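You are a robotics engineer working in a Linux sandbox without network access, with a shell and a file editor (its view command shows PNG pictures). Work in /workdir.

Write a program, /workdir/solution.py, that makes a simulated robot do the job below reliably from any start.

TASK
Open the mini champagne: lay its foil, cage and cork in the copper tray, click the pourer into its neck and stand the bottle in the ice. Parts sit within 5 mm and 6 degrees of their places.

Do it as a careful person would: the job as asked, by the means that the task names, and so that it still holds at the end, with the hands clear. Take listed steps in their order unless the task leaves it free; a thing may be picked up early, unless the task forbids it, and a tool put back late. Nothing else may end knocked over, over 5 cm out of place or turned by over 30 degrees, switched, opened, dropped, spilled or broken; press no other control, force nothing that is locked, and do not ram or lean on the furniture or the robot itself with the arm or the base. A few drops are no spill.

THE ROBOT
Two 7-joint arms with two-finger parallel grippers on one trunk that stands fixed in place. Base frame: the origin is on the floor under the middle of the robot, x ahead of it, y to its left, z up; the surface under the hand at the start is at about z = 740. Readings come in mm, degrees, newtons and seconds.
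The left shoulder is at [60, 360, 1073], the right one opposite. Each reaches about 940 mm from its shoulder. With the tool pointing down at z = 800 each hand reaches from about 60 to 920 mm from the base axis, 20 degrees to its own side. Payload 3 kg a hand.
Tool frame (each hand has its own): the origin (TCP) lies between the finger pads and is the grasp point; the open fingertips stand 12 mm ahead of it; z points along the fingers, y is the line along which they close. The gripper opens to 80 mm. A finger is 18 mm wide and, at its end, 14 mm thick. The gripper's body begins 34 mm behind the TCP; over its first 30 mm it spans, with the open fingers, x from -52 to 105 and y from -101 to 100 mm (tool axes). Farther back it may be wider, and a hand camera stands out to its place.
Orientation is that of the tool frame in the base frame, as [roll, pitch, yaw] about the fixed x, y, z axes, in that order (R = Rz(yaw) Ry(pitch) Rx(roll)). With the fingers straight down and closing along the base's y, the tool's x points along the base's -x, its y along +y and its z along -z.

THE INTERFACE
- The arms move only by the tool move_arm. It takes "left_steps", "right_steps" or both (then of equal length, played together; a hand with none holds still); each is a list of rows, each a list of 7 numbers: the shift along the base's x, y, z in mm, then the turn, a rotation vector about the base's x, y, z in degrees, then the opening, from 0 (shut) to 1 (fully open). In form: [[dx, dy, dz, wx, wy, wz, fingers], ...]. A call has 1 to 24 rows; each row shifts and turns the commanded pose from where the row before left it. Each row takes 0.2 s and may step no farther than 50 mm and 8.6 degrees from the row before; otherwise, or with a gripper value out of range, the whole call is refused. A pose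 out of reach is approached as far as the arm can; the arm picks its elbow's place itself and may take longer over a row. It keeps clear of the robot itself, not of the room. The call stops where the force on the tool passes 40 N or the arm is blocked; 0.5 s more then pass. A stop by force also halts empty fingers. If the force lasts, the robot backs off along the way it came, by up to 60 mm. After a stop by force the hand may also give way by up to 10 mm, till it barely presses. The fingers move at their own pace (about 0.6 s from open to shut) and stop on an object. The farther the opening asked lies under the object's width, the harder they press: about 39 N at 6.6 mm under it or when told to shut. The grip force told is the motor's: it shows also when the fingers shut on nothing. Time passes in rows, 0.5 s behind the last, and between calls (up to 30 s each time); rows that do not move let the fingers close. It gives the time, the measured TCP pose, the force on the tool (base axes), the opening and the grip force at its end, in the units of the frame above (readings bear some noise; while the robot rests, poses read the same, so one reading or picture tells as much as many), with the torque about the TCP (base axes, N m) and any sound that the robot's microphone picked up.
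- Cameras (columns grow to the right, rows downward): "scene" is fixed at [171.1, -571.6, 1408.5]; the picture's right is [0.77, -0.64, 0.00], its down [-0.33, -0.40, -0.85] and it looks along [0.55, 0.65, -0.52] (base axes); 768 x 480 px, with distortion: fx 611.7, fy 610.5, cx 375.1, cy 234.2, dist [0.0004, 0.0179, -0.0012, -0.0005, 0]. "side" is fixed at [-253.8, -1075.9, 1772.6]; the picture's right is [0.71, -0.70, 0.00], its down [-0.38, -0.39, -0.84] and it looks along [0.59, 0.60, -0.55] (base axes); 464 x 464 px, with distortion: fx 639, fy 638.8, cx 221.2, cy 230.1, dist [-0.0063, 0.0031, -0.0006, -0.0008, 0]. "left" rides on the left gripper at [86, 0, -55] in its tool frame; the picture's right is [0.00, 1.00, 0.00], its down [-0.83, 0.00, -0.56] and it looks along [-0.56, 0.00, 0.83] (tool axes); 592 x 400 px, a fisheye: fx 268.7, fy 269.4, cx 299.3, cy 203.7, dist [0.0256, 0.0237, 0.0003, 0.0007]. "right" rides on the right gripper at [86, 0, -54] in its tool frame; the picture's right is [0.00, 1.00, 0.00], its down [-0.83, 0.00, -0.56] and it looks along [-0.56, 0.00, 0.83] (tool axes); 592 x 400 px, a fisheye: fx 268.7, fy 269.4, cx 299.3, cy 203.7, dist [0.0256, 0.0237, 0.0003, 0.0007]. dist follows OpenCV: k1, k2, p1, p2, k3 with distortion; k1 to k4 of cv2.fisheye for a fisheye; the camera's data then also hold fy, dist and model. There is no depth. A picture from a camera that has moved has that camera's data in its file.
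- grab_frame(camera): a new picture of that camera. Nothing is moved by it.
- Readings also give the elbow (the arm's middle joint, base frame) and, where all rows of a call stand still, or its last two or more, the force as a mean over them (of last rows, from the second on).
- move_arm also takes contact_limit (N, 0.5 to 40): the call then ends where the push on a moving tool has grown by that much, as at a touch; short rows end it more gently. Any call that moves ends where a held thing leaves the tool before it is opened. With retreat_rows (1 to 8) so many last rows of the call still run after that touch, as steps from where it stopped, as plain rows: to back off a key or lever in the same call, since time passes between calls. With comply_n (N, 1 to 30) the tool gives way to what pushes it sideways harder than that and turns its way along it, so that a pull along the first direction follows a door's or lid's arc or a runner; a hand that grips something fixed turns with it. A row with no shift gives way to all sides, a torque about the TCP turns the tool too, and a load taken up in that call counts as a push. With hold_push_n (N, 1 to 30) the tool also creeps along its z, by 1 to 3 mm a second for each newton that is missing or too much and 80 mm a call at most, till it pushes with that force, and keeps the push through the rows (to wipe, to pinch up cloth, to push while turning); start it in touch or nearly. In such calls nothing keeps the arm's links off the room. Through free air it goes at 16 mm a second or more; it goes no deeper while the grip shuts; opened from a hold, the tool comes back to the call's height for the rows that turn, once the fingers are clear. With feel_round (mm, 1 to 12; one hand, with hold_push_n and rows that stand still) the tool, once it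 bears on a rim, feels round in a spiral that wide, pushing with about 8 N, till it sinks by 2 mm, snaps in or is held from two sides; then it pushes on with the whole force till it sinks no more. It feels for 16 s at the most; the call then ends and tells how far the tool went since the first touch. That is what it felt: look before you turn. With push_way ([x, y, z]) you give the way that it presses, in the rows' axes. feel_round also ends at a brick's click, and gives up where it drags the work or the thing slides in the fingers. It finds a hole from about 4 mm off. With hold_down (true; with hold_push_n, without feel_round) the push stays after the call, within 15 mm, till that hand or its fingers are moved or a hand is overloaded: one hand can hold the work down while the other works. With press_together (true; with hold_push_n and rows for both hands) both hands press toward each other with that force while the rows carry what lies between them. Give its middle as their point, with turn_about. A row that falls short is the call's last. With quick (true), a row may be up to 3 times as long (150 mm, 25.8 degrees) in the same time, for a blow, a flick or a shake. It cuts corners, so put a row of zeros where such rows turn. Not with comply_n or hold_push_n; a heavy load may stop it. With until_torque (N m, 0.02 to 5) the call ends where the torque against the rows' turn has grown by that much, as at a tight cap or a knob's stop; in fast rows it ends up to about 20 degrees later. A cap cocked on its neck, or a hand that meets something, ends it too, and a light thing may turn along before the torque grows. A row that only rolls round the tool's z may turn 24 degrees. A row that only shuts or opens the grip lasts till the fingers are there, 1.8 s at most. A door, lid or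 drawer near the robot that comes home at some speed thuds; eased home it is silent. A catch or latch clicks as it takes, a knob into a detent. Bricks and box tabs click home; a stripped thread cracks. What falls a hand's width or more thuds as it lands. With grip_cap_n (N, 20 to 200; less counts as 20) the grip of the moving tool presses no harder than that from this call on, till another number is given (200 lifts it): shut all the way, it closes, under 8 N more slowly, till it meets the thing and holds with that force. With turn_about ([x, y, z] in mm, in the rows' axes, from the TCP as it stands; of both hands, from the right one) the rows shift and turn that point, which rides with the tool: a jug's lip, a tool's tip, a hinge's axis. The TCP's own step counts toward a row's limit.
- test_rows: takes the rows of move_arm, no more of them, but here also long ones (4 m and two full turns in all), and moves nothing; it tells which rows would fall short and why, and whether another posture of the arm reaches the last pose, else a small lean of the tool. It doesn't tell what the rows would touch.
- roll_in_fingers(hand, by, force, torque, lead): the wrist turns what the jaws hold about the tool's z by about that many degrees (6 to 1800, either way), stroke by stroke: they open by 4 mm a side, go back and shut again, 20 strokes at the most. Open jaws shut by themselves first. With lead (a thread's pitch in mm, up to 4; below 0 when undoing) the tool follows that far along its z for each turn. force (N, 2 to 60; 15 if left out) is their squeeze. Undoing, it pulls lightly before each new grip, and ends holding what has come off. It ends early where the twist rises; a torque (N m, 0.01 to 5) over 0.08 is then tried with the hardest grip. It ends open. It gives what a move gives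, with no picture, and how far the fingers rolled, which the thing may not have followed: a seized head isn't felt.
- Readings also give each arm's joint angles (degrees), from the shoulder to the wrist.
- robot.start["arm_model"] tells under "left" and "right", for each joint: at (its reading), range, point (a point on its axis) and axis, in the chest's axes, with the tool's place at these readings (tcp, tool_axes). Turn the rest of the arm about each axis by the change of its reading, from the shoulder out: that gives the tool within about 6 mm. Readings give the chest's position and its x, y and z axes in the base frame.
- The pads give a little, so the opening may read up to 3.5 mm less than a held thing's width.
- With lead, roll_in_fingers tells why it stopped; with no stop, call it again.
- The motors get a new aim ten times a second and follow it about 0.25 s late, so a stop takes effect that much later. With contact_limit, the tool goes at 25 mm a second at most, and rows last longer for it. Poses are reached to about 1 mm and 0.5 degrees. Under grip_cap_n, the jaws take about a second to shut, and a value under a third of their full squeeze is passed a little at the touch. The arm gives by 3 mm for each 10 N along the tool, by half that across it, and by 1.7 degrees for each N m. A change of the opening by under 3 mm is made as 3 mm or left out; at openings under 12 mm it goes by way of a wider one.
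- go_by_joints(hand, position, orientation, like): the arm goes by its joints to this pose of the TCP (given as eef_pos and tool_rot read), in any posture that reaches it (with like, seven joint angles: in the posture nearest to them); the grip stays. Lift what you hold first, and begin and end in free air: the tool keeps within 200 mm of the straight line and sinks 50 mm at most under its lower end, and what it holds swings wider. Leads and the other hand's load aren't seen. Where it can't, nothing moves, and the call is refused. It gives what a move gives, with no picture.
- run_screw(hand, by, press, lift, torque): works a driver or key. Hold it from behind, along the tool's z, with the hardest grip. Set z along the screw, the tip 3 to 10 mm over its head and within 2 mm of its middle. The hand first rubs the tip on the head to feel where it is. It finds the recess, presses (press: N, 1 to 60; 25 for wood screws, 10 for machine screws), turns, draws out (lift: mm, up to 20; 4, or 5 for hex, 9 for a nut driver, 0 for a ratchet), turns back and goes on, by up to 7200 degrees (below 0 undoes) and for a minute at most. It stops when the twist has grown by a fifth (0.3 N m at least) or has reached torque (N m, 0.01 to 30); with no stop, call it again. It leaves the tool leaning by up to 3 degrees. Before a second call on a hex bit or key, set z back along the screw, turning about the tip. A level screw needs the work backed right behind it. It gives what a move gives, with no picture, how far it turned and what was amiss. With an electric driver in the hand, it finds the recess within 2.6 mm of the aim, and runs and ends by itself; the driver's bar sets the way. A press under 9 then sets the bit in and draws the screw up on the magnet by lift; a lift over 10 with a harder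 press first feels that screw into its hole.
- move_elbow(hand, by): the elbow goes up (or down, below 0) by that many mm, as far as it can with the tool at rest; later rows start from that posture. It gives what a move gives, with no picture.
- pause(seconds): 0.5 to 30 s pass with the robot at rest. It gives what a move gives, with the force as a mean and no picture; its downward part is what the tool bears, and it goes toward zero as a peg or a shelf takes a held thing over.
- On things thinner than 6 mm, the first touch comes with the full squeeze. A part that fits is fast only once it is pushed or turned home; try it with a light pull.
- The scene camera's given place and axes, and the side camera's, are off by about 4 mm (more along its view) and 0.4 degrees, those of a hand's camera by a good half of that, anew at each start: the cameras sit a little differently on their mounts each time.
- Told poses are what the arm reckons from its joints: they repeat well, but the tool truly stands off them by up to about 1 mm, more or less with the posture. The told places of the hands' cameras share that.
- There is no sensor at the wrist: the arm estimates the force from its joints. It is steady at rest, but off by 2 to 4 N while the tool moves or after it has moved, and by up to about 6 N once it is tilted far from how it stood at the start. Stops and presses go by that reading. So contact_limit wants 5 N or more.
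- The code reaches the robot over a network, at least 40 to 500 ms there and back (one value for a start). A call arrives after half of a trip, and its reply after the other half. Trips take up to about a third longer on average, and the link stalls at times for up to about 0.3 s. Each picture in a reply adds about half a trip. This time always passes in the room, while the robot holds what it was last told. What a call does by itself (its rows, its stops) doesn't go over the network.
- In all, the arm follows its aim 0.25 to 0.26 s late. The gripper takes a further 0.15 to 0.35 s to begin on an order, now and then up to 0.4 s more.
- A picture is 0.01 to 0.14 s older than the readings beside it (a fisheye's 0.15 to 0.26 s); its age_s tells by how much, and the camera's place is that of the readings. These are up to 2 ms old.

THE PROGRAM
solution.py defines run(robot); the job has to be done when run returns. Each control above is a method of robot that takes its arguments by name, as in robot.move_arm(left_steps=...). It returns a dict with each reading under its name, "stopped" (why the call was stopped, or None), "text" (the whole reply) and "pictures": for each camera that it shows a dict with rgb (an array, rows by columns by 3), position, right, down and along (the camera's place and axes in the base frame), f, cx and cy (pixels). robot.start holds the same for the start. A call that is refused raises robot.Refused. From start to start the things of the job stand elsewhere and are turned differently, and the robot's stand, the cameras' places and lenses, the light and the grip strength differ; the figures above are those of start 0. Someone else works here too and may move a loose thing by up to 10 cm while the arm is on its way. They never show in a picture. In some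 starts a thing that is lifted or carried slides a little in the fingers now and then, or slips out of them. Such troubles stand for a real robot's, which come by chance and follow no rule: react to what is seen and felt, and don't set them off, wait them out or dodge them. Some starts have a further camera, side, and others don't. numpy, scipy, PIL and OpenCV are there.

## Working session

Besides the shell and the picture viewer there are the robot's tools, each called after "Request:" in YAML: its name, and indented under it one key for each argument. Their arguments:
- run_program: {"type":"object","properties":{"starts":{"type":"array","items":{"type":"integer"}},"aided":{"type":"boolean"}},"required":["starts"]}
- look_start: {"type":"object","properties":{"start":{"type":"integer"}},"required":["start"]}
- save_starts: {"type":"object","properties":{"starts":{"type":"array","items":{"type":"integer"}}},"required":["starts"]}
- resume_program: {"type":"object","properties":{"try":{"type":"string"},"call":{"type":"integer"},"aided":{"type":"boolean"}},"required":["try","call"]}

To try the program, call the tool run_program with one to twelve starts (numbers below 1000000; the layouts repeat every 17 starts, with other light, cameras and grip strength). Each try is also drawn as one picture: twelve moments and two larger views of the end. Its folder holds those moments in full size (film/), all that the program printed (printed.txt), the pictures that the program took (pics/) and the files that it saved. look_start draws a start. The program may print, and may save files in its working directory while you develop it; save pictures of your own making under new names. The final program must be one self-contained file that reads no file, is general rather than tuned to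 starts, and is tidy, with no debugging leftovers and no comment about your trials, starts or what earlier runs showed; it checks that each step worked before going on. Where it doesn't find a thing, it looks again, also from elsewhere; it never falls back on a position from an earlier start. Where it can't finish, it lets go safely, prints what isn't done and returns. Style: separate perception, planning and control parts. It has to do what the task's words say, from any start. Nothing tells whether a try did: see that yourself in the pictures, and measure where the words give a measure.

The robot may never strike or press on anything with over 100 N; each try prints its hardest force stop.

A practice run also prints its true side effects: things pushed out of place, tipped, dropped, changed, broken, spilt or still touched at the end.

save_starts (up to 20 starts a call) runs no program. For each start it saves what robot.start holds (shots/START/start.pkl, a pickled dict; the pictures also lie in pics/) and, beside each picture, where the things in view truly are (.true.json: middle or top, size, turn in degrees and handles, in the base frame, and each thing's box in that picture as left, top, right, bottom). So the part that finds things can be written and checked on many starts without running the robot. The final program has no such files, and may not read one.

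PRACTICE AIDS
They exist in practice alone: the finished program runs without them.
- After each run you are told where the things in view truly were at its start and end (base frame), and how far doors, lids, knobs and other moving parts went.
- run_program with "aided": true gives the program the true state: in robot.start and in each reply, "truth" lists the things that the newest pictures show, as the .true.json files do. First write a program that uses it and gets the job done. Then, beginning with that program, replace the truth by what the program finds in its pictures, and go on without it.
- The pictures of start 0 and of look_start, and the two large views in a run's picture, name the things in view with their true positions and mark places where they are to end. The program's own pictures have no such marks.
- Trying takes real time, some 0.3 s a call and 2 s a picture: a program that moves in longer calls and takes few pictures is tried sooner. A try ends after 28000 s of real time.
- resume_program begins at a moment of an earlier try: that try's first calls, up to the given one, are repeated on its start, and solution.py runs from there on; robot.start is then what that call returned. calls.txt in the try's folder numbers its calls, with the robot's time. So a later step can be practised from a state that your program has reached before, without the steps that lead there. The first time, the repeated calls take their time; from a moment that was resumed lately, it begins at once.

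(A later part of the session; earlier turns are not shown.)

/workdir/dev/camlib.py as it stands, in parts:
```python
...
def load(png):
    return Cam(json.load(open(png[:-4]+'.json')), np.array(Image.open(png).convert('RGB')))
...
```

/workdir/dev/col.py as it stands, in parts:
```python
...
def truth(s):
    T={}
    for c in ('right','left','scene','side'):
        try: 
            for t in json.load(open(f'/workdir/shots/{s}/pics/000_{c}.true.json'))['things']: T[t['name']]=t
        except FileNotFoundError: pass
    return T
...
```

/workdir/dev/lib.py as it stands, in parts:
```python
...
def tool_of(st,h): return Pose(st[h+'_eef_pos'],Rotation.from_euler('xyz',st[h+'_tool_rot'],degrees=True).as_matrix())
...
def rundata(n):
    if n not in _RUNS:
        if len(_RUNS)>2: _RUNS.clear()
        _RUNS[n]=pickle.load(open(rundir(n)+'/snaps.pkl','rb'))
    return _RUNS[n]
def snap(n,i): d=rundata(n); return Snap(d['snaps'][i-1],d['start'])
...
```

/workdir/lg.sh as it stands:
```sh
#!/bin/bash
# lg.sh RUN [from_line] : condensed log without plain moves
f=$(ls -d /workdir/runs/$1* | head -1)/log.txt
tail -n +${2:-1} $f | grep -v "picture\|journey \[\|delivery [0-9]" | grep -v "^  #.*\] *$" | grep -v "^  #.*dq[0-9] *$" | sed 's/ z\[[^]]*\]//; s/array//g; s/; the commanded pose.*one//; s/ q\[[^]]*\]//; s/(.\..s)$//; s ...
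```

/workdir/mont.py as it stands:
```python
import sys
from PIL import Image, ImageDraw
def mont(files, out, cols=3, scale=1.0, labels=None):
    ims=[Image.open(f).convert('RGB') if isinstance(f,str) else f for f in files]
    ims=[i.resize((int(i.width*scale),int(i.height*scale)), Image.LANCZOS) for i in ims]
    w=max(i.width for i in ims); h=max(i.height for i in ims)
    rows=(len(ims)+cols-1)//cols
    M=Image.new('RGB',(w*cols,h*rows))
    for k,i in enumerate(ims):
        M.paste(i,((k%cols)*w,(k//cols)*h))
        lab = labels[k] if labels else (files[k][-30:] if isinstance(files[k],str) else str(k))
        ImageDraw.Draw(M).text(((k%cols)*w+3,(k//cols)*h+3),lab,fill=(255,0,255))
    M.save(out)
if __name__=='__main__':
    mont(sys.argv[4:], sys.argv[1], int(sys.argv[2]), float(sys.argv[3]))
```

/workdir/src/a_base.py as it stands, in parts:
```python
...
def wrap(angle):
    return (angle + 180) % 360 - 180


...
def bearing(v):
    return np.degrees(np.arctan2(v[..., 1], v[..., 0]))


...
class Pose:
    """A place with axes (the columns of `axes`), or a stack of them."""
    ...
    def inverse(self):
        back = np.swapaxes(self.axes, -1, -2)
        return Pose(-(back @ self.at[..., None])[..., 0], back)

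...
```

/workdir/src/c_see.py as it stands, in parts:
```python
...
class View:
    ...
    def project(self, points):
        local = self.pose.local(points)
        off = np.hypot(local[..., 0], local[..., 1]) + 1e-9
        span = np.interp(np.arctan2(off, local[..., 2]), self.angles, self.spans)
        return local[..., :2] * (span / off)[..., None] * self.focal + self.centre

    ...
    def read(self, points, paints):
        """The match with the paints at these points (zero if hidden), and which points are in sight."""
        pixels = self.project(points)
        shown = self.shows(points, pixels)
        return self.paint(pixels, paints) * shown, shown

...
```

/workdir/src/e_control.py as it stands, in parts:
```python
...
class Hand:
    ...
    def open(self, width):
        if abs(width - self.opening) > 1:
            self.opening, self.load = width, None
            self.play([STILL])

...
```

```bash
cd /workdir/dev; sed -n 40,60p lib.py; cat > /tmp/g.py <<'E'
exec(open('lib.py').read())
for d in sorted(glob.glob('../runs/038*')+glob.glob('../runs/040*')):
    try: S=pickle.load(open(d+'/snaps.pkl','rb'))['snaps']
    except Exception: continue
    ks=[k for k,x in enumerate(S) if x['load'] and x['load'][0]=='cage']
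    if not ks: continue
    k=ks[0]; pre=S[k-1]; x=S[k]; post=S[ks[-1]+1]
    tool=tool_of(x['reading'],'right'); believed=tool@Pose(*x['load'][1]); ty=x['truth']['tray']['yaw']
    T=pre['truth']; 
    print(d[8:].ljust(13),len(ks),'cage-bottle',wrap(T['cage']['yaw']-T['bottle']['yaw']),'est(before look)',round(wrap(Pose(*pre['poses']['bottle']).yaw-T['bottle']['yaw'])),'closing rel',round(wrap(bearing(Pose(*x['load'][1]).inverse().axes[:,1]))%180),
      'in hand err',round(wrap(x['truth']['cage']['yaw']-believed.yaw),1),'tilt',x['truth']['cage'].get('tilt'),'w',x['reading']['right_width'],'aim',round(wrap(believed.yaw-ty),1),'final',wrap(post['truth']['cage']['yaw']-ty), 'pic',k+1)
E
python /tmp/g.py
```

```text
def rundata(n):
    if n not in _RUNS:
        if len(_RUNS)>2: _RUNS.clear()
        _RUNS[n]=pickle.load(open(rundir(n)+'/snaps.pkl','rb'))
    return _RUNS[n]
def snap(n,i): d=rundata(n); return Snap(d['snaps'][i-1],d['start'])
def scatter(sets,xr,yr,title='',size=(620,420),lines=()):
    im=np.full((size[1],size[0],3),255,np.uint8)
    def px(x,y): return np.stack([(np.asarray(x)-xr[0])/(xr[1]-xr[0])*size[0],(yr[1]-np.asarray(y))/(yr[1]-yr[0])*size[1]],-1).astype(int)
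    for ax,r in enumerate((xr,yr)):
        st=next(s for s in (.25,.5,1,2,5,10,20,50,100) if (r[1]-r[0])/s<17)
        for v in np.arange(np.ceil(r[0]/st)*st,r[1],st):
            a,b=(px(v,yr[0]),px(v,yr[1])) if ax==0 else (px(xr[0],v),px(xr[1],v))
            cv2.line(im,tuple(map(int,a)),tuple(map(int,b)),(215,215,215) if v else (120,120,120),1); cv2.putText(im,f'{v:g}',(int(a[0])+2,int(a[1])-3),0,.38,(0,0,0))
    for (x,y),col in zip(sets,[(220,0,0),(0,0,220),(0,150,0),(200,120,0),(150,0,150),(0,160,160)]*9):
        for u in px(x,y): cv2.circle(im,tuple(map(int,u)),1,col,-1 if len(x)<1500 else 0) if len(x)<1500 else (0<=u[0]<size[0] and 0<=u[1]<size[1] and im.__setitem__((u[1],u[0]),col))
    for x,y in lines: cv2.polylines(im,[px(x,y).astype(np.int32)],False,(0,0,0),1)
    cv2.putText(im,title,(60,14),0,.5,(0,0,0)); return Image.fromarray(im)
def all_snaps(runs):
    for run in runs:
        for i in range(3,len(rundata(run)['snaps'])+1): yield run,i,snap(run,i)
038_start1    1 cage-bottle 0.0 est(before look) 0 closing rel 100 in hand err -0.1 tilt 6 w 28.6 aim 0.1 final 0.0 pic 12
038_start13   1 cage-bottle 0.0 est(before look) 2 closing rel 110 in hand err -1.8 tilt 1 w 28.9 aim -0.2 final -2.0 pic 16
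038_start16   1 cage-bottle 0.0 est(before look) -6 closing rel 70 in hand err 6.4 tilt 0 w 29.4 aim 0.6 final 7.0 pic 22
038_start4    1 cage-bottle 0.0 est(before look) -1 closing rel 110 in hand err 2.4 tilt 1 w 28.4 aim 0.6 final 3.0 pic 16
038_start5    1 cage-bottle 0.0 est(before look) -3 closing rel 100 in hand err 3.2 tilt 1 w 28.7 aim -0.2 final 2.0 pic 13
038_start7    1 cage-bottle 0.0 est(before look) 1 closing rel 70 in hand err -1.6 tilt 6 w 29.0 aim -0.4 final -2.0 pic 20
040_start110  1 cage-bottle 0.0 est(before look) 2 closing rel 80 in hand err -1.0 tilt 0 w 28.5 aim 0.0 final -1.0 pic 13
040_start112  1 cage-bottle 0.0 est(before look) 18 closing rel 100 in hand err -3.7 tilt 2 w 28.5 aim -0.3 final -4.0 pic 15
040_start113  1 cage-bottle 0.0 est(before look) 2 closing rel 90 in hand err -18.0 tilt 0 w 28.3 aim 0.0 final -18.0 pic 14
040_start114  1 cage-bottle 0.0 est(before look) 3 closing rel 100 in hand err -4.9 tilt 0 w 28.3 aim -0.1 final -5.0 pic 22
040_start116  1 cage-bottle 0.0 est(before look) -2 closing rel 100 in hand err -8.5 tilt 1 w 28.5 aim -0.5 final -8.0 pic 20
040_start117  1 cage-bottle 6.0 est(before look) 1 closing rel 90 in hand err 4.8 tilt 0 w 28.9 aim 0.2 final 5.0 pic 12
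040_start119  2 cage-bottle -1.0 est(before look) 1 closing rel 100 in hand err -3.6 tilt 2 w 28.6 aim 0.6 final -4.0 pic 16
040_start120  1 cage-bottle 0.0 est(before look) -3 closing rel 100 in hand err 2.9 tilt 7 w 29.6 aim 0.1 final 3.0 pic 13
040_start121  1 cage-bottle 0.0 est(before look) -1 closing rel 100 in hand err -2.3 tilt 1 w 28.5 aim 0.3 final -3.0 pic 12
040_start128  1 cage-bottle 0.0 est(before look) 0 closing rel 100 in hand err -1.1 tilt 1 w 28.4 aim -0.9 final -2.0 pic 16
```

```bash
cd /workdir; ./lg.sh 040_start113 | sed -n 14,40p; ./lg.sh 040_start116 | grep -n "bottle\|cage\|label" | sed -n 6,28p; cd dev; cat > /tmp/g.py <<'E'
exec(open('lib.py').read())
rows=[]
for run,k in (((40,113),14),((40,116),20),((40,117),12),((38,16),22),((40,120),13),((40,110),13)):
    col=[]
    for i in (k-1,k,k+1):
        s=snap(run,i); c=np.array(s.truth['cage']['centre'],float); u=s.view.project(c[None])[0].astype(int)
        im=cv2.getRectSubPix(np.array(s.d['picture']['rgb']),(110,130),tuple(map(float,u)))
        im=cv2.resize(im,None,fx=2.8,fy=2.8,interpolation=cv2.INTER_CUBIC); cv2.putText(im,f"{run[1]} {i} y{s.truth['cage']['yaw']}",(5,20),0,.6,(255,0,0),2); col.append(im)
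    rows.append(np.vstack(col))
Image.fromarray(np.hstack(rows)).save('/tmp/v.png')
E
python /tmp/g.py
```

```text
 #40 90s r 14 [ 577.1 137.6 1006.6] h-50 t-15 l-0 F[-0.7 1.1 -0.4] w34.8 heard: pop
 confirm tray True [766.6 -70.7 740. ] y-95.3 ERR [ 0.6 0.3 -48. ] yaw -0.3 tilt 0.0/0 
 carry [ 797.8 -113.7 777. ] h-85 t-15 l0 
 lower -1.1 
 confirm foil True [ 799.5 -113.1 744. ] y-85.6 ERR [1.5 0.9 0.3] yaw -0.6 tilt 0.0/0 
 misplacement foil 1.9 
 label_is_clear False 
 confirm bottle True [574.7 138.1 741.1] y-48.3 ERR [-1. 1.5 1.1] yaw 1.7 tilt 0.3/0 
 label_is_clear True 
 label_is_clear True 
 confirm bottle True [575.2 135.8 741. ] y-48.3 ERR [-0.1 -1.3 1. ] yaw 1.7 tilt 0.4/0 
 approach cage cost 0.5 pick [576.7 135.6 945. ] h132 t0 l0 anchor tray 
 #62 135s r 13 [ 577.6 135.2 1002.5] h132 t0 l0 F[-0.5 0.5 0. ] w28.9 heard: pop
 confirm tray True [766.5 -70.8 740. ] y-95.4 ERR [ 0.5 0.2 -48. ] yaw -0.4 tilt 0.0/0 
 carry [ 782.4 -167.8 773. ] h85 t-0 l-0 
 #68 150s r 19 {'contact_limit': 5} [ 783.2 -167.9 774.5] h84 t-0 l0 F[-0.5 0. 1.4] w28.3 stopped in row 19 (right hand): touch; the commanded pose now lies on the row's 
 lower 1.5 
 confirm cage True [ 783. -167.8 744. ] y-95.5 ERR [ 0. -0.8 0.5] yaw 17.5 tilt 0.0/0 
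 misplacement cage 0.6 
 confirm bottle True [578.1 139.2 739.5] y-48.3 ERR [ 2.3 1.8 -0.5] yaw 0.7 tilt 0.3/0 
 approach cork cost 3.7 pick [575.5 135.7 945.4] h42 t45 l0 anchor None (16.9s)
 #82 190s r 12 [575.1 136. 988.2] h42 t45 l0 F[-0.7 0.6 2.4] w24.1 heard: pop
 carry [ 609.6 -288.5 757. ] h50 t-45 l0 
 lower -1.0 
 confirm cork True [ 586.8 -314.6 748.4] y-39.9 ERR [-0.6 0. 0.6] yaw 1.1 tilt 76.0/76 
 confirm cork True [ 587.1 -314.8 748.4] y-39.4 ERR [-0.5 -0. 0.6] yaw 1.6 tilt 76.0/76 
 approach cork cost 3.0 pick [ 586.9 -314.9 757.7] h51 t29 l-1 anchor None 
9: delivery raised NoWay('there is no clear way to put down the bottle') 
10: carry raised NoWay('there is no clear way to put down the bottle') 
15: confirm bottle True [730.1 73.3 741.9] y-168.2 ERR [ 0.3 -4.1 1.9] yaw 3.8 tilt 0.8/0 
16: confirm bottle True [730.7 71.9 742. ] y-161.2 ERR [ 0.8 -5.1 2. ] yaw 10.8 tilt 0.7/0 
17: approach bottle cost 1.8 pick [730.2 74.5 825. ] h119 t-90 l1 anchor None 
18: !! bottle MOVED by [0. 0. 4.] now [730. 77. 839.] yaw -172.0 tilt 0
19: delivery raised NoWay('there is no clear way to put down the bottle') 
20: carry raised NoWay('there is no clear way to put down the bottle') 
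24: confirm bottle True [732.2 75.1 742. ] y-151.9 ERR [ 1.8 -4.7 2. ] yaw 18.1 tilt 0.3/0 
25: confirm bottle True [732. 75. 742.] y-151.9 ERR [ 1.7 -4.8 2. ] yaw 18.1 tilt 0.4/0 
26: approach bottle cost 1.8 pick [731.2 77.8 825. ] h118 t-90 l0 anchor None 
27: !! bottle MOVED by [-1. 0. 2.] now [730. 80. 837.] yaw -170.0 tilt 0
31: confirm bottle True [576.8 123.4 739.5] y-149.7 ERR [-2. -0.8 -0.5] yaw 18.3 tilt 0.5/1 
32: confirm bottle True [576.9 123.7 739.5] y-149.7 ERR [-1.9 -0.6 -0.5] yaw 18.3 tilt 0.5/1 
40: label_is_clear False 
41: confirm bottle True [577.8 125.8 739.8] y-169.7 ERR [ 0.7 0.6 -1.2] yaw -1.7 tilt 0.9/1 
42: label_is_clear False 
43: confirm bottle True [578.9 126.3 739.9] y-170.7 ERR [ 1.7 1.1 -1.1] yaw -2.7 tilt 0.9/1 
44: label_is_clear False 
45: confirm bottle True [579.8 126.5 739.9] y-169.7 ERR [ 2.4 1.3 -1.1] yaw -1.7 tilt 0.9/1 
46: confirm bottle True [576.5 125.9 740.2] y-169.7 ERR [-1.1 -0.5 -0.8] yaw -1.7 tilt 0.9/1 
47: approach cage cost 0.6 pick [577.4 122.8 944.1] h20 t-15 l1 anchor tray 
52: confirm cage True [ 834.2 -242.6 744. ] y-81.6 ERR [-0.8 0.4 0.5] yaw 8.4 tilt 0.0/0 
```

View /tmp/v.png

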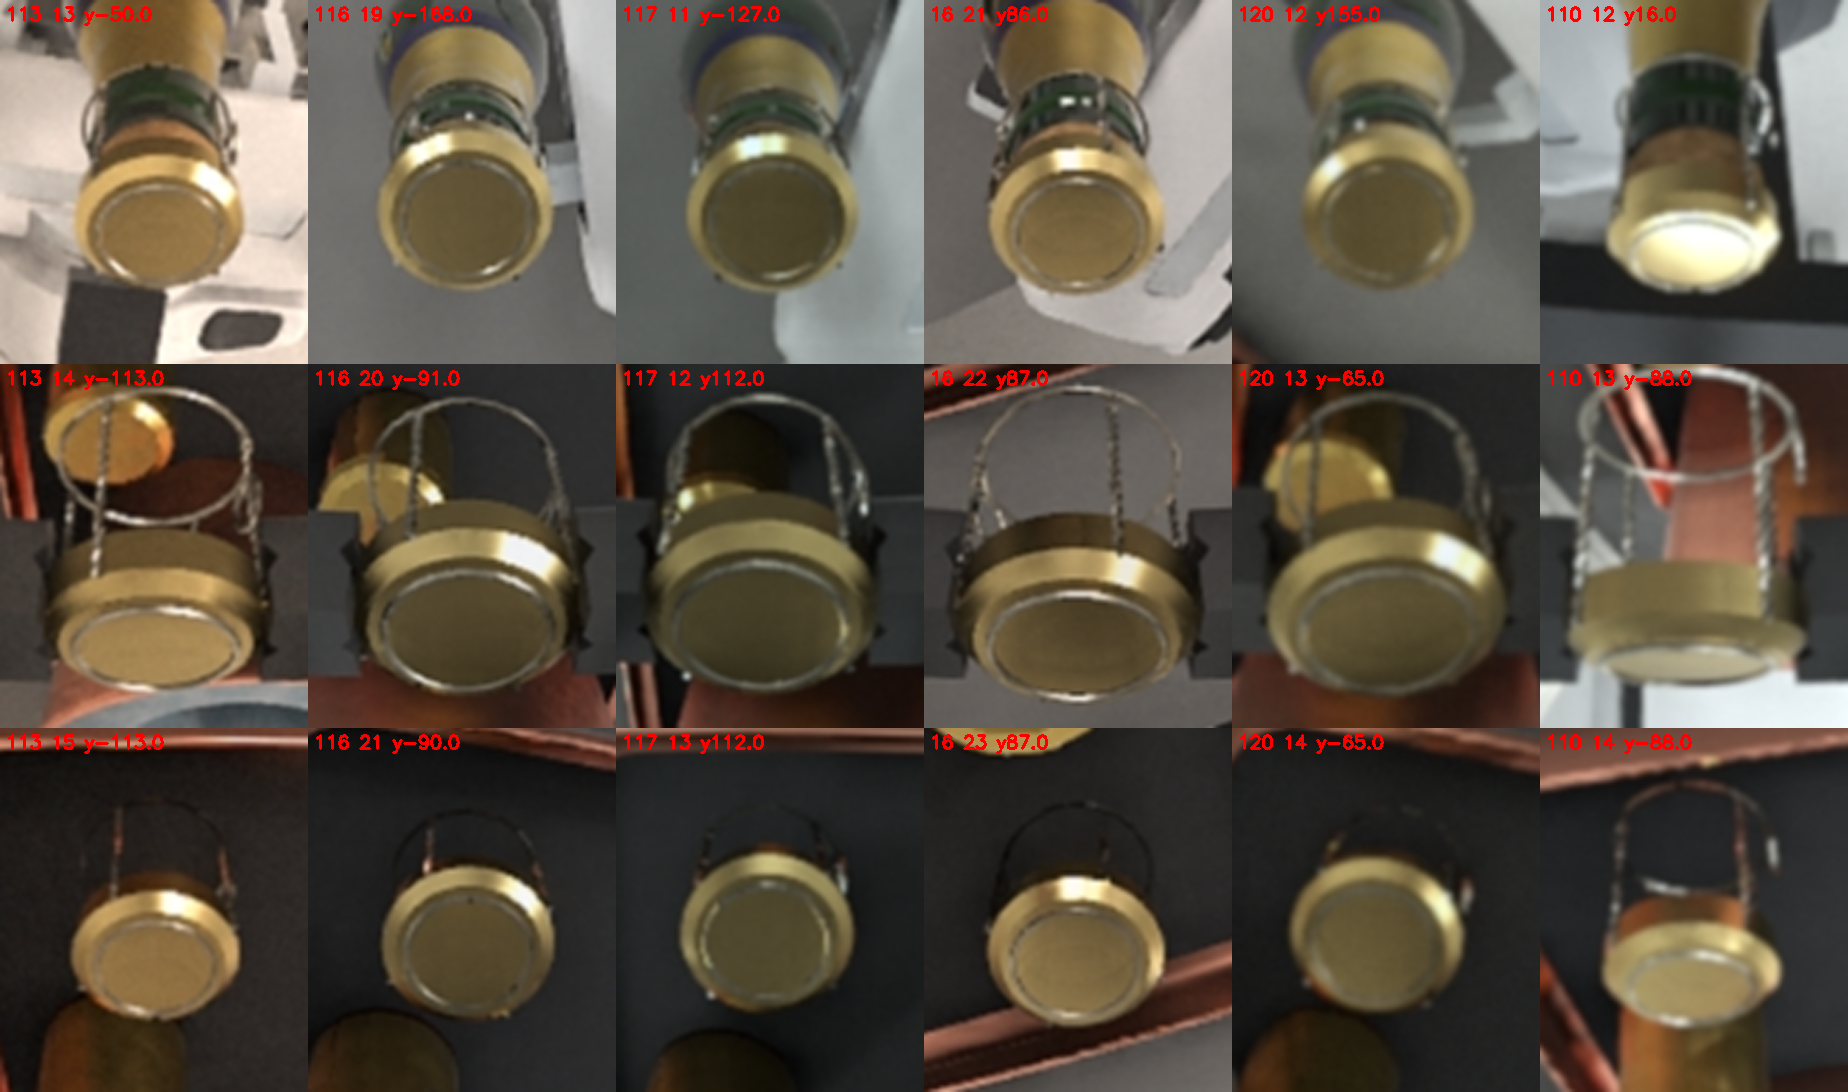

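```bash
cd /workdir; cat runs/040_start112/printed.txt; ./lg.sh 040_start112 | grep -v "label_is\|confirm tray\|misplacement \(foil\|cage\|cork\)" | sed -n '1,14p;52,200p' | cut -c1-150
```

```text
The job is done.
calls 310 pictures 55 cpu 72s time 637s
 find tray True [ 730.6 -139.4 740. ] y-72.1 ERR [ -2.4 -0.4 -48. ] yaw -0.1 tilt 0.0/0 
 find leaflet True [905.3 -37.2 740. ] y-95.4 
 find stand True [582.7 -40.7 740. ] y0.0 ERR [ -2.3 -0.7 -37. ] yaw 90.0 tilt 0.0/0 
 find bottle True [711.8 89.2 740.6] y118.0 ERR [-2.2 -1.5 0.6] yaw -1.0 tilt 0.1/0 
 confirm bottle True [715.9 86. 739.9] y115.0 ERR [ 2.2 -4.9 -0.1] yaw -4.0 tilt 0.2/0 
 confirm bottle True [715.6 86.1 740. ] y115.0 ERR [ 2. -4.8 -0. ] yaw -4.0 tilt 0.2/0 
 approach bottle cost 1.7 pick [714.7 88.9 823. ] h115 t-90 l0 anchor None 
 !! bottle MOVED by [0. 0. 4.] now [714. 91. 839.] yaw 119.0 tilt 0
 carry [578.5 122.6 823. ] h120 t-90 l0 
 #28 55s l 9 {'contact_limit': 5} [580.1 122.2 830.7] h120 t-90 l-0 F[ 2. 3.5 -0.3] w54.6 stopped in row 3 (left hand): touch; the commanded pose now 
 lower 7.7 
 confirm bottle True [573.8 111.9 740.1] y120.4 ERR [-6.7 -5.6 -2. ] yaw -14.6 tilt 0.4/6 
 confirm bottle True [573.7 111.4 739.9] y120.4 ERR [-6.7 -6. -2.1] yaw -14.6 tilt 0.3/6 
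 approach foil cost 0.6 pick [572.7 110.6 942.9] h-40 t-15 l0 anchor tray 
 carry [ 719.4 -212.6 776. ] h48 t15 l0 
 lower -0.1 
 confirm cork True [ 720.6 -211.9 778. ] y-2.4 ERR [-0.4 -0.9 0. ] yaw 25.6 tilt 180.0/180 
 confirm stand True [583.8 -38.7 740. ] y-0.0 ERR [ -1.2 1.3 -37. ] yaw 90.0 tilt 0.0/0 
 approach pourer cost 0.3 pick [583.8 -38.7 781. ] h-30 t0 l0 anchor bottle 
 !! pourer MOVED by [ 0. 1. 46.] now [585. -39. 823.] yaw -89.0 tilt 0
 confirm bottle True [577.4 118.1 739.7] y152.4 ERR [-3.3 -0.7 -1.3] yaw 17.4 tilt 0.7/3 
 carry [575.8 116.3 949.7] h-18 t0 l1 
 lower -0.1 
 #160 334s r 10 {'hold_push_n': 21} [576.6 117.5 950.2] h-18 t1 l1 F[-1.5 -1.3 20.8] w25.7 heard: snap
 confirm foil True [ 780.4 -162.1 744. ] y87.6 ERR [0.4 0.9 0.3] yaw -9.4 tilt 0.0/0 
 confirm cage True [ 787.2 -223.1 744. ] y-72.0 ERR [ 1.2 -0.1 0.5] yaw 4.0 tilt 0.0/0 
 confirm cork True [ 722. -210.3 778. ] y-2.4 ERR [1. 0.7 0. ] yaw 25.6 tilt 180.0/180 
 confirm foil True [ 780.4 -162.2 744. ] y87.6 ERR [0.4 0.8 0.3] yaw -9.4 tilt 0.0/0 
 approach foil cost 0.9 pick [ 780.4 -162.2 777. ] h-82 t-15 l0 anchor tray 
 !! foil MOVED by [ 1. 0. 65.] now [ 781. -163. 830.] yaw 95.0 tilt 1
 carry [ 779.9 -166.1 777. ] h-82 t-15 l0 
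 lower -0.5 
 confirm foil True [ 780.7 -165.1 744. ] y87.7 ERR [-0.3 1.9 0.3] yaw -7.3 tilt 0.0/0 
 confirm foil True [ 780.9 -165.8 744. ] y87.7 ERR [-0.1 1.2 0.3] yaw -7.3 tilt 0.0/0 
 confirm cage True [ 786.9 -222.8 744. ] y-72.0 ERR [0.9 0.2 0.5] yaw 4.0 tilt 0.0/0 
 confirm cork True [ 721.1 -211.2 778. ] y-2.4 ERR [ 0.1 -0.2 0. ] yaw 25.6 tilt 180.0/180 
 !! pourer MOVED by [ 8. 1. -1.] now [584. 117. 946.] yaw -77.0 tilt 1
 !! pourer MOVED by [0. 2. 0.] now [584. 119. 946.] yaw -77.0 tilt 0
 confirm bottle True [582.7 122.8 739.7] y137.8 ERR [-1.5 3.8 -0.3] yaw 2.8 tilt 0.1/0 
 confirm bottle True [584.5 121. 740.2] y136.8 ERR [0.7 1.5 0.2] yaw 1.8 tilt 0.3/0 
 approach bottle cost 2.4 pick [584.8 120.1 916.2] h-123 t-60 l-0 anchor None 
 !! bottle MOVED by [ 1. 2. 10.] now [585. 120. 845.] yaw 135.0 tilt 0
 !! pourer MOVED by [ 1. 1. 10.] now [585. 120. 956.] yaw -77.0 tilt 0
 carry [582.7 122.8 916. ] h-42 t-60 l-0 
 #209 434s r 10 {'contact_limit': 5} [582.4 122.8 916.8] h-42 t-60 l-0 F[ 2. -1.1 -5.4] w27.3 stopped in row 10 (right hand): touch; the commanded pos
 lower 0.8 
 confirm bottle True [582.6 123.8 740.3] y-142.2 ERR [0.2 2. 0.3] yaw 1.8 tilt 0.5/0 
 confirm bottle True [582.1 123.5 739.7] y-142.2 ERR [-0. 1.7 -0.3] yaw 1.8 tilt 0.4/0 
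 confirm bottle True [581.8 123.3 739.9] y-142.2 ERR [-0. 1.6 -0.1] yaw 1.8 tilt 0.4/0 
 approach bottle cost 1.2 pick [582.1 122.1 915.9] h-102 t-53 l-0 anchor None 
 !! bottle MOVED by [ 0. 0. 10.] now [582. 121. 845.] yaw -144.0 tilt 0
 !! pourer MOVED by [ 0. 0. 10.] now [582. 121. 956.] yaw 4.0 tilt 0
 carry [582.1 123.5 916. ] h-42 t-53 l0 
 #228 473s r 10 {'contact_limit': 5} [582.3 123.2 916.5] h-42 t-53 l0 F[ 0.4 -0.4 -4.8] w27.3 stopped in row 10 (right hand): touch; the commanded pos
 lower 0.5 
 confirm bottle True [580.2 125.2 740.1] y-81.9 ERR [-2.2 2.2 0.1] yaw 2.1 tilt 1.1/0 
 confirm bottle True [584. 125. 739.8] y-82.9 ERR [ 0.2 2.1 -0.2] yaw 1.1 tilt 0.5/0 
 confirm bottle True [584.5 119.2 740.2] y-83.9 ERR [ 0.5 -1.8 0.2] yaw 0.1 tilt 0.6/0 
 confirm bottle True [583.2 124.8 740.2] y-83.9 ERR [-0.2 2.2 0.2] yaw 0.1 tilt 0.5/0 
 confirm bottle True [583.1 124.5 740.2] y-83.9 ERR [-0.2 2. 0.2] yaw 0.1 tilt 0.5/0 
 approach bottle cost 0.8 pick [584.3 123.5 916.2] h-74 t-53 l-0 anchor tray 
 !! bottle MOVED by [ 0. 0. 10.] now [584. 122. 845.] yaw -84.0 tilt 0
 !! pourer MOVED by [ 1. 0. 10.] now [585. 122. 956.] yaw 64.0 tilt 0
 find tray True [768.7 -67.9 740. ] y17.3 ERR [ 35.7 71.1 -48. ] yaw 89.3 tilt 0.0/0 
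 delivery raised NoWay('there is no clear way to put down the bottle') 
 carry raised NoWay('there is no clear way to put down the bottle') 
 carry [ 700. -310. 916.] h-70 t-53 l0 
 #256 526s r 14 {'contact_limit': 5} [ 699.7 -310.1 917.9] h-70 t-52 l0 F[ 1. -2.8 -5.4] w26.9 stopped in row 14 (right hand): touch; the commanded po
 lower 1.9 
 confirm bottle True [ 703.3 -310.5 740.3] y-80.1 ERR [1.5 2.7 0.3] yaw 1.9 tilt 0.6/0 
 confirm bottle True [ 701.2 -310.6 739.9] y-81.1 ERR [ 0.5 2.8 -0.1] yaw 0.9 tilt 0.4/0 
 confirm bottle True [ 696.7 -316.2 739.8] y-81.1 ERR [-2.7 -1.1 -0.2] yaw 0.9 tilt 1.1/0 
 confirm bottle True [ 696.9 -316.5 739.8] y-81.1 ERR [-2.7 -1.3 -0.2] yaw 0.9 tilt 1.1/0 
 approach bottle cost 0.8 pick [ 699.6 -314.4 915.8] h69 t-53 l1 anchor tray 
 !! bottle MOVED by [-1. 0. 10.] now [ 700. -314. 845.] yaw -82.0 tilt 0
 !! pourer MOVED by [-1. 1. 10.] now [ 700. -313. 956.] yaw 66.0 tilt 0
 find tray True [ 734.9 -139. 740. ] y-72.3 ERR [ 1.9 0. -48. ] yaw -0.3 tilt 0.0/0 
 delivery raised NoWay('there is no clear way to put down the bottle') 
 carry raised NoWay('there is no clear way to put down the bottle') 
 carry [ 660. -410. 916.] h120 t-53 l-0 
 #279 571s r 13 {'contact_limit': 5} [ 659.4 -409.6 916.3] h120 t-52 l0 F[-1.6 -1.2 -4.6] w27.7 stopped in row 13 (right hand): touch; the commanded p
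 lower 0.3 
 confirm bottle True [ 659.2 -404.8 740.1] y-29.9 ERR [ 0.3 -0.1 0.1] yaw 1.1 tilt 0.1/0 
 confirm bottle True [ 658.8 -406. 739.5] y-31.9 ERR [ 0.1 -0.8 -0.5] yaw -0.9 tilt 0.2/0 
 confirm bottle True [ 658.2 -406.1 739.7] y-31.9 ERR [-0.4 -0.8 -0.3] yaw -0.9 tilt 0.3/0 
 approach bottle cost 0.6 pick [ 659. -405.6 915.7] h108 t-60 l0 anchor tray 
 !! bottle MOVED by [ 0. 1. 10.] now [ 658. -405. 845.] yaw -31.0 tilt 0
 !! pourer MOVED by [-1. 1. 10.] now [ 657. -405. 956.] yaw 117.0 tilt 0
 carry [717.9 -86.2 932. ] h138 t-60 l-0 
 #299 613s r 17 {'contact_limit': 7.0} [718.7 -86.8 954.6] h138 t-60 l0 F[-3.1 -1. -5. ] w26.1 heard: pop
 #300 617s r 20 {'contact_limit': 5} [718.2 -86.8 938.2] h138 t-60 l-0 F[-2.8 -1.5 -4.4] w26.1 stopped in row 17 (right hand): touch; the commanded po
 #301 619s r 7 {'contact_limit': 5} [718. -86.7 938.2] h138 t-60 l-0 F[-3. -1.7 -4.1] w26.1 stopped in row 4 (right hand): touch; the commanded pose n
 lower 6.2 
 #302 620s r 1 [718.3 -86.5 938.2] h138 t-60 l-0 F[-2.3 -1.1 -1.7] w54.2 heard: snap
 confirm bottle True [717.1 -84.7 756.1] y-2.4 ERR [0.2 0.2 0.1] yaw -3.4 tilt 0.1/0 
 misplacement bottle 1.7 
 confirm foil True [ 776.8 -166.1 744. ] y87.5 ERR [-4.2 0.9 0.3] yaw -7.5 tilt 0.0/0 
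 confirm cage True [ 784.3 -222.4 744. ] y-72.1 ERR [-1.7 0.6 0.5] yaw 3.9 tilt 0.0/0 
 confirm cork True [ 718.4 -210.7 778. ] y-2.6 ERR [-2.6 0.3 0. ] yaw 25.4 tilt 180.0/180 
```

```bash
cd /workdir; ./lg.sh 040_start128 | tail -42 | head -24 | cut -c1-150;  ./lg.sh 040_start113 | grep -B4 -A6 "tray False" | cut -c1-150; ./lg.sh 040_start116 | sed -n 5,31p | cut -c1-150
```

```text
 label_is_clear False 
 confirm bottle True [618.4 156.2 739.6] y-93.9 ERR [ 1.6 2.6 -0.4] yaw -0.9 tilt 0.3/0 
 label_is_clear True 
 label_is_clear True 
 confirm bottle True [617.9 154.7 739.6] y-93.9 ERR [ 0.5 1. -0.4] yaw -0.9 tilt 0.3/0 
 approach bottle cost 1.2 pick [617.2 155.3 915.6] h-124 t-60 l0 anchor tray 
 !! pourer MOVED by [-2. 1. -1.] now [616. 155. 946.] yaw -83.0 tilt 0
 !! bottle MOVED by [ 0. 0. 10.] now [617. 154. 845.] yaw -93.0 tilt 0
 !! pourer MOVED by [ 0. 0. 10.] now [616. 155. 956.] yaw -83.0 tilt 0
 confirm tray False 
 find tray False 
 carry raised Setback('the tray is out of sight') 
 confirm tray False 
 find tray False 
 carry raised Setback('the tray is out of sight') 
 confirm tray False 
 find tray False 
 carry raised Setback('the tray is out of sight') 
 confirm tray False 
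 find tray False 
 carry raised Setback('the tray is out of sight') 
 confirm tray False 
 find tray False 
 carry raised Setback('the tray is out of sight') 
 label_is_clear True 
 label_is_clear True 
 confirm bottle True [574.5 137.7 740.6] y-48.7 ERR [-0.6 -0.1 0.6] yaw 0.3 tilt 0.6/0 
 approach bottle cost 0.7 pick [576.2 138.1 916.6] h-49 t-53 l-0 anchor tray 
 confirm tray False 
 find tray False 
 carry raised Setback('the tray is out of sight') 
 confirm tray True [765.9 -70.7 740. ] y-95.5 ERR [ -0.1 0.3 -48. ] yaw -0.5 tilt 0.0/0 
 carry [771.2 -16. 932. ] h-96 t-53 l0 
 !! bottle SLID in right by [-1.8 0.7 -3.4] now [772. -15. 862.] yaw -95.0 tilt 0
 !! pourer SLID in right by [1.8 0.2 1.3] now [771. -15. 973.] yaw -126.0 tilt 0
 #176 390s r 20 {'contact_limit': 5} [771.3 -15.1 943.2] h-96 t-52 l0 F[-1.6 0.6 -0.8] w26.4 stopped in row 14 (right hand): touch; the commanded pose
 confirm bottle True [730.7 68.8 742.3] y-165.0 ERR [ 1.5 -5. 2.3] yaw 2.0 tilt 0.5/0 
 confirm bottle True [730.4 69. 742.1] y-165.0 ERR [ 1.3 -4.9 2.1] yaw 2.0 tilt 0.6/0 
 approach bottle cost 1.7 pick [729.9 71.8 825.1] h115 t-90 l1 anchor None 
 !! bottle MOVED by [ 0. -1. 3.] now [730. 73. 838.] yaw -167.0 tilt 0
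 delivery raised NoWay('there is no clear way to put down the bottle') 
 carry raised NoWay('there is no clear way to put down the bottle') 
 carry [729.2 74.4 823. ] h110 t-90 l0 
 #28 52s l 14 {'contact_limit': 5} [729.6 74.6 826.5] h110 t-90 l-0 F[-0.4 -2.7 -5.5] w54.5 stopped in row 14 (left hand): touch; the commanded pose n
 #29 54s l 4 {'contact_limit': 5} [729.4 73.8 826.4] h110 t-90 l-0 F[ 0.4 -2.5 -4.1] w54.5 stopped in row 4 (left hand): touch; the commanded pose now
 lower 3.4 
 confirm bottle True [730.1 73.3 741.9] y-168.2 ERR [ 0.3 -4.1 1.9] yaw 3.8 tilt 0.8/0 
 confirm bottle True [730.7 71.9 742. ] y-161.2 ERR [ 0.8 -5.1 2. ] yaw 10.8 tilt 0.7/0 
 approach bottle cost 1.8 pick [730.2 74.5 825. ] h119 t-90 l1 anchor None 
 !! bottle MOVED by [0. 0. 4.] now [730. 77. 839.] yaw -172.0 tilt 0
 delivery raised NoWay('there is no clear way to put down the bottle') 
 carry raised NoWay('there is no clear way to put down the bottle') 
 carry [729.5 78.1 823. ] h120 t-90 l0 
 #44 76s l 14 {'contact_limit': 5} [730.3 77.8 825.1] h120 t-90 l-0 F[-1. -0.8 -5.1] w55.2 stopped in row 14 (left hand): touch; the commanded pose no
 lower 2.1 
 confirm bottle True [732.2 75.1 742. ] y-151.9 ERR [ 1.8 -4.7 2. ] yaw 18.1 tilt 0.3/0 
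 confirm bottle True [732. 75. 742.] y-151.9 ERR [ 1.7 -4.8 2. ] yaw 18.1 tilt 0.4/0 
 approach bottle cost 1.8 pick [731.2 77.8 825. ] h118 t-90 l0 anchor None 
 !! bottle MOVED by [-1. 0. 2.] now [730. 80. 837.] yaw -170.0 tilt 0
 carry [578.5 122.6 823. ] h120 t-90 l-0 
 #59 98s l 6 {'contact_limit': 5} [578.6 122.7 826. ] h120 t-90 l-0 F[-0.3 -1.8 -4.2] w54.5 stopped in row 4 (left hand): touch; the commanded pose no
 lower 3.0 
 confirm bottle True [576.8 123.4 739.5] y-149.7 ERR [-2. -0.8 -0.5] yaw 18.3 tilt 0.5/1 
```

```bash
cd /workdir/runs; for d in 040*; do echo $d $(stat -c '%y' $d/solution.py $d/pics/000_left.png $d/log.txt $d/film.png | cut -c12-19) $(tail -1 $d/printed.txt); done; grep -h "MOVED" 03[0-9]*/log.txt 040*/log.txt | grep -v "bottle\|pourer\|foil\|cage\|cork" | head; grep -c "SLID" 040*/log.txt | tr '\n' ' '; grep -h "SLID" 040*/log.txt | cut -c1-120
```

```text
040_start110 05:50:37 00:00:00 06:03:22 00:00:00 calls 181 pictures 30 cpu 54s time 394s
040_start112 05:50:09 00:00:00 06:08:46 00:00:00 calls 310 pictures 55 cpu 72s time 637s
040_start113 05:49:47 00:00:00 06:02:44 00:00:00 calls 188 pictures 31 cpu 62s time 410s
040_start114 05:50:15 00:00:00 06:06:46 00:00:00 calls 250 pictures 41 cpu 91s time 579s
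040_start116 05:49:41 00:00:00 06:02:21 00:00:00 calls 231 pictures 39 cpu 59s time 438s
040_start117 05:49:48 00:00:00 06:02:03 00:00:00 calls 174 pictures 29 cpu 53s time 392s
040_start119 05:50:13 00:00:00 06:06:12 00:00:00 calls 244 pictures 42 cpu 64s time 561s
040_start120 05:50:13 00:00:00 06:06:16 00:00:00 calls 255 pictures 46 cpu 66s time 537s
040_start121 05:50:39 00:00:00 06:05:02 00:00:00 calls 177 pictures 29 cpu 56s time 397s
040_start122 05:50:34 00:00:00 05:59:22 00:00:00 calls 113 pictures 18 cpu 28s time 206s
040_start125 05:49:47 00:00:00 05:58:56 00:00:00
040_start128 05:50:38 00:00:00 06:03:59 00:00:00 calls 225 pictures 39 cpu 75s time 414s
    !! flute foot MOVED by [ 48. -75.   0.] now [ 938. -680.  756.] yaw -90.0 tilt 0
    !! flute foot MOVED by [-91.  -3.   0.] now [ 847. -683.  756.] yaw -90.0 tilt 0
    !! flute foot MOVED by [43. 78.  0.] now [ 890. -605.  756.] yaw -90.0 tilt 0
    !! flute foot MOVED by [ 48. -75.   0.] now [ 938. -680.  756.] yaw -90.0 tilt 0
    !! flute foot MOVED by [-91.  -3.   0.] now [ 847. -683.  756.] yaw -90.0 tilt 0
    !! flute foot MOVED by [43. 78.  0.] now [ 890. -605.  756.] yaw -90.0 tilt 0
    !! flute foot MOVED by [ 48. -75.   0.] now [ 938. -680.  756.] yaw -90.0 tilt 0
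    !! flute foot MOVED by [-91.  -3.   0.] now [ 847. -683.  756.] yaw -90.0 tilt 0
    !! flute foot MOVED by [43. 78.  0.] now [ 890. -605.  756.] yaw -90.0 tilt 0
    !! tray MOVED by [-24. -36.   0.] now [ 797. -188.  788.] yaw 88.0 tilt 0
040_start110/log.txt:0 040_start112/log.txt:1 040_start113/log.txt:2 040_start114/log.txt:0 040_start116/log.txt:0 040_start117/log.txt:0 040_start119/log.txt:0 040_start120/log.txt:0 040_start121/log.txt:1 040_start122/log.txt:1 040_start125/log.txt:0 040_start128/log.txt:0     !! bottle SLID in left by [ 0.9 -1.7 -0.6] now [581. 118. 836.] yaw 135.0 tilt 3
    !! bottle SLID in right by [-1.8  0.7 -3.4] now [772. -15. 862.] yaw -95.0 tilt 0
    !! pourer SLID in right by [1.8 0.2 1.3] now [771. -15. 973.] yaw -126.0 tilt 0
    !! pourer SLID in right by [-0.9  0.2 -2. ] now [730. -42. 986.] yaw -172.0 tilt 0
    !! foil SLID in right by [-4.1  0.4 -0.2] now [ 701. -341.  781.] yaw -167.0 tilt 49
```

```bash
cd /workdir/dev; cat > /tmp/g.py <<'E'
exec(open('lib.py').read())
ims=[]
for run,sel in (((40,128),[0]),((40,113),[0,1]),((40,112),[2,3,5]),):
    S=rundata(run)['snaps']; ks=[k+1 for k,x in enumerate(S) if x['load'] and x['load'][0]=='bottle' and x['side']=='right']
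    print(run,ks)
    for j in sel:
        if j>=len(ks): j=-1
        s=snap(run,ks[j]); im=np.array(s.d['picture']['rgb']); cv2.putText(im,f"{run[1]} {ks[j]}",(5,20),0,.6,(255,0,0),2); ims.append(im)
Image.fromarray(np.vstack([np.hstack(ims[:3]),np.hstack(ims[3:6])])).save('/tmp/v.png')
E
python /tmp/g.py
```

```text
(40, 128) [30, 31, 32, 33, 34, 35, 36, 37, 38, 39]
(40, 113) [28, 29]
(40, 112) [44, 49, 53]
```

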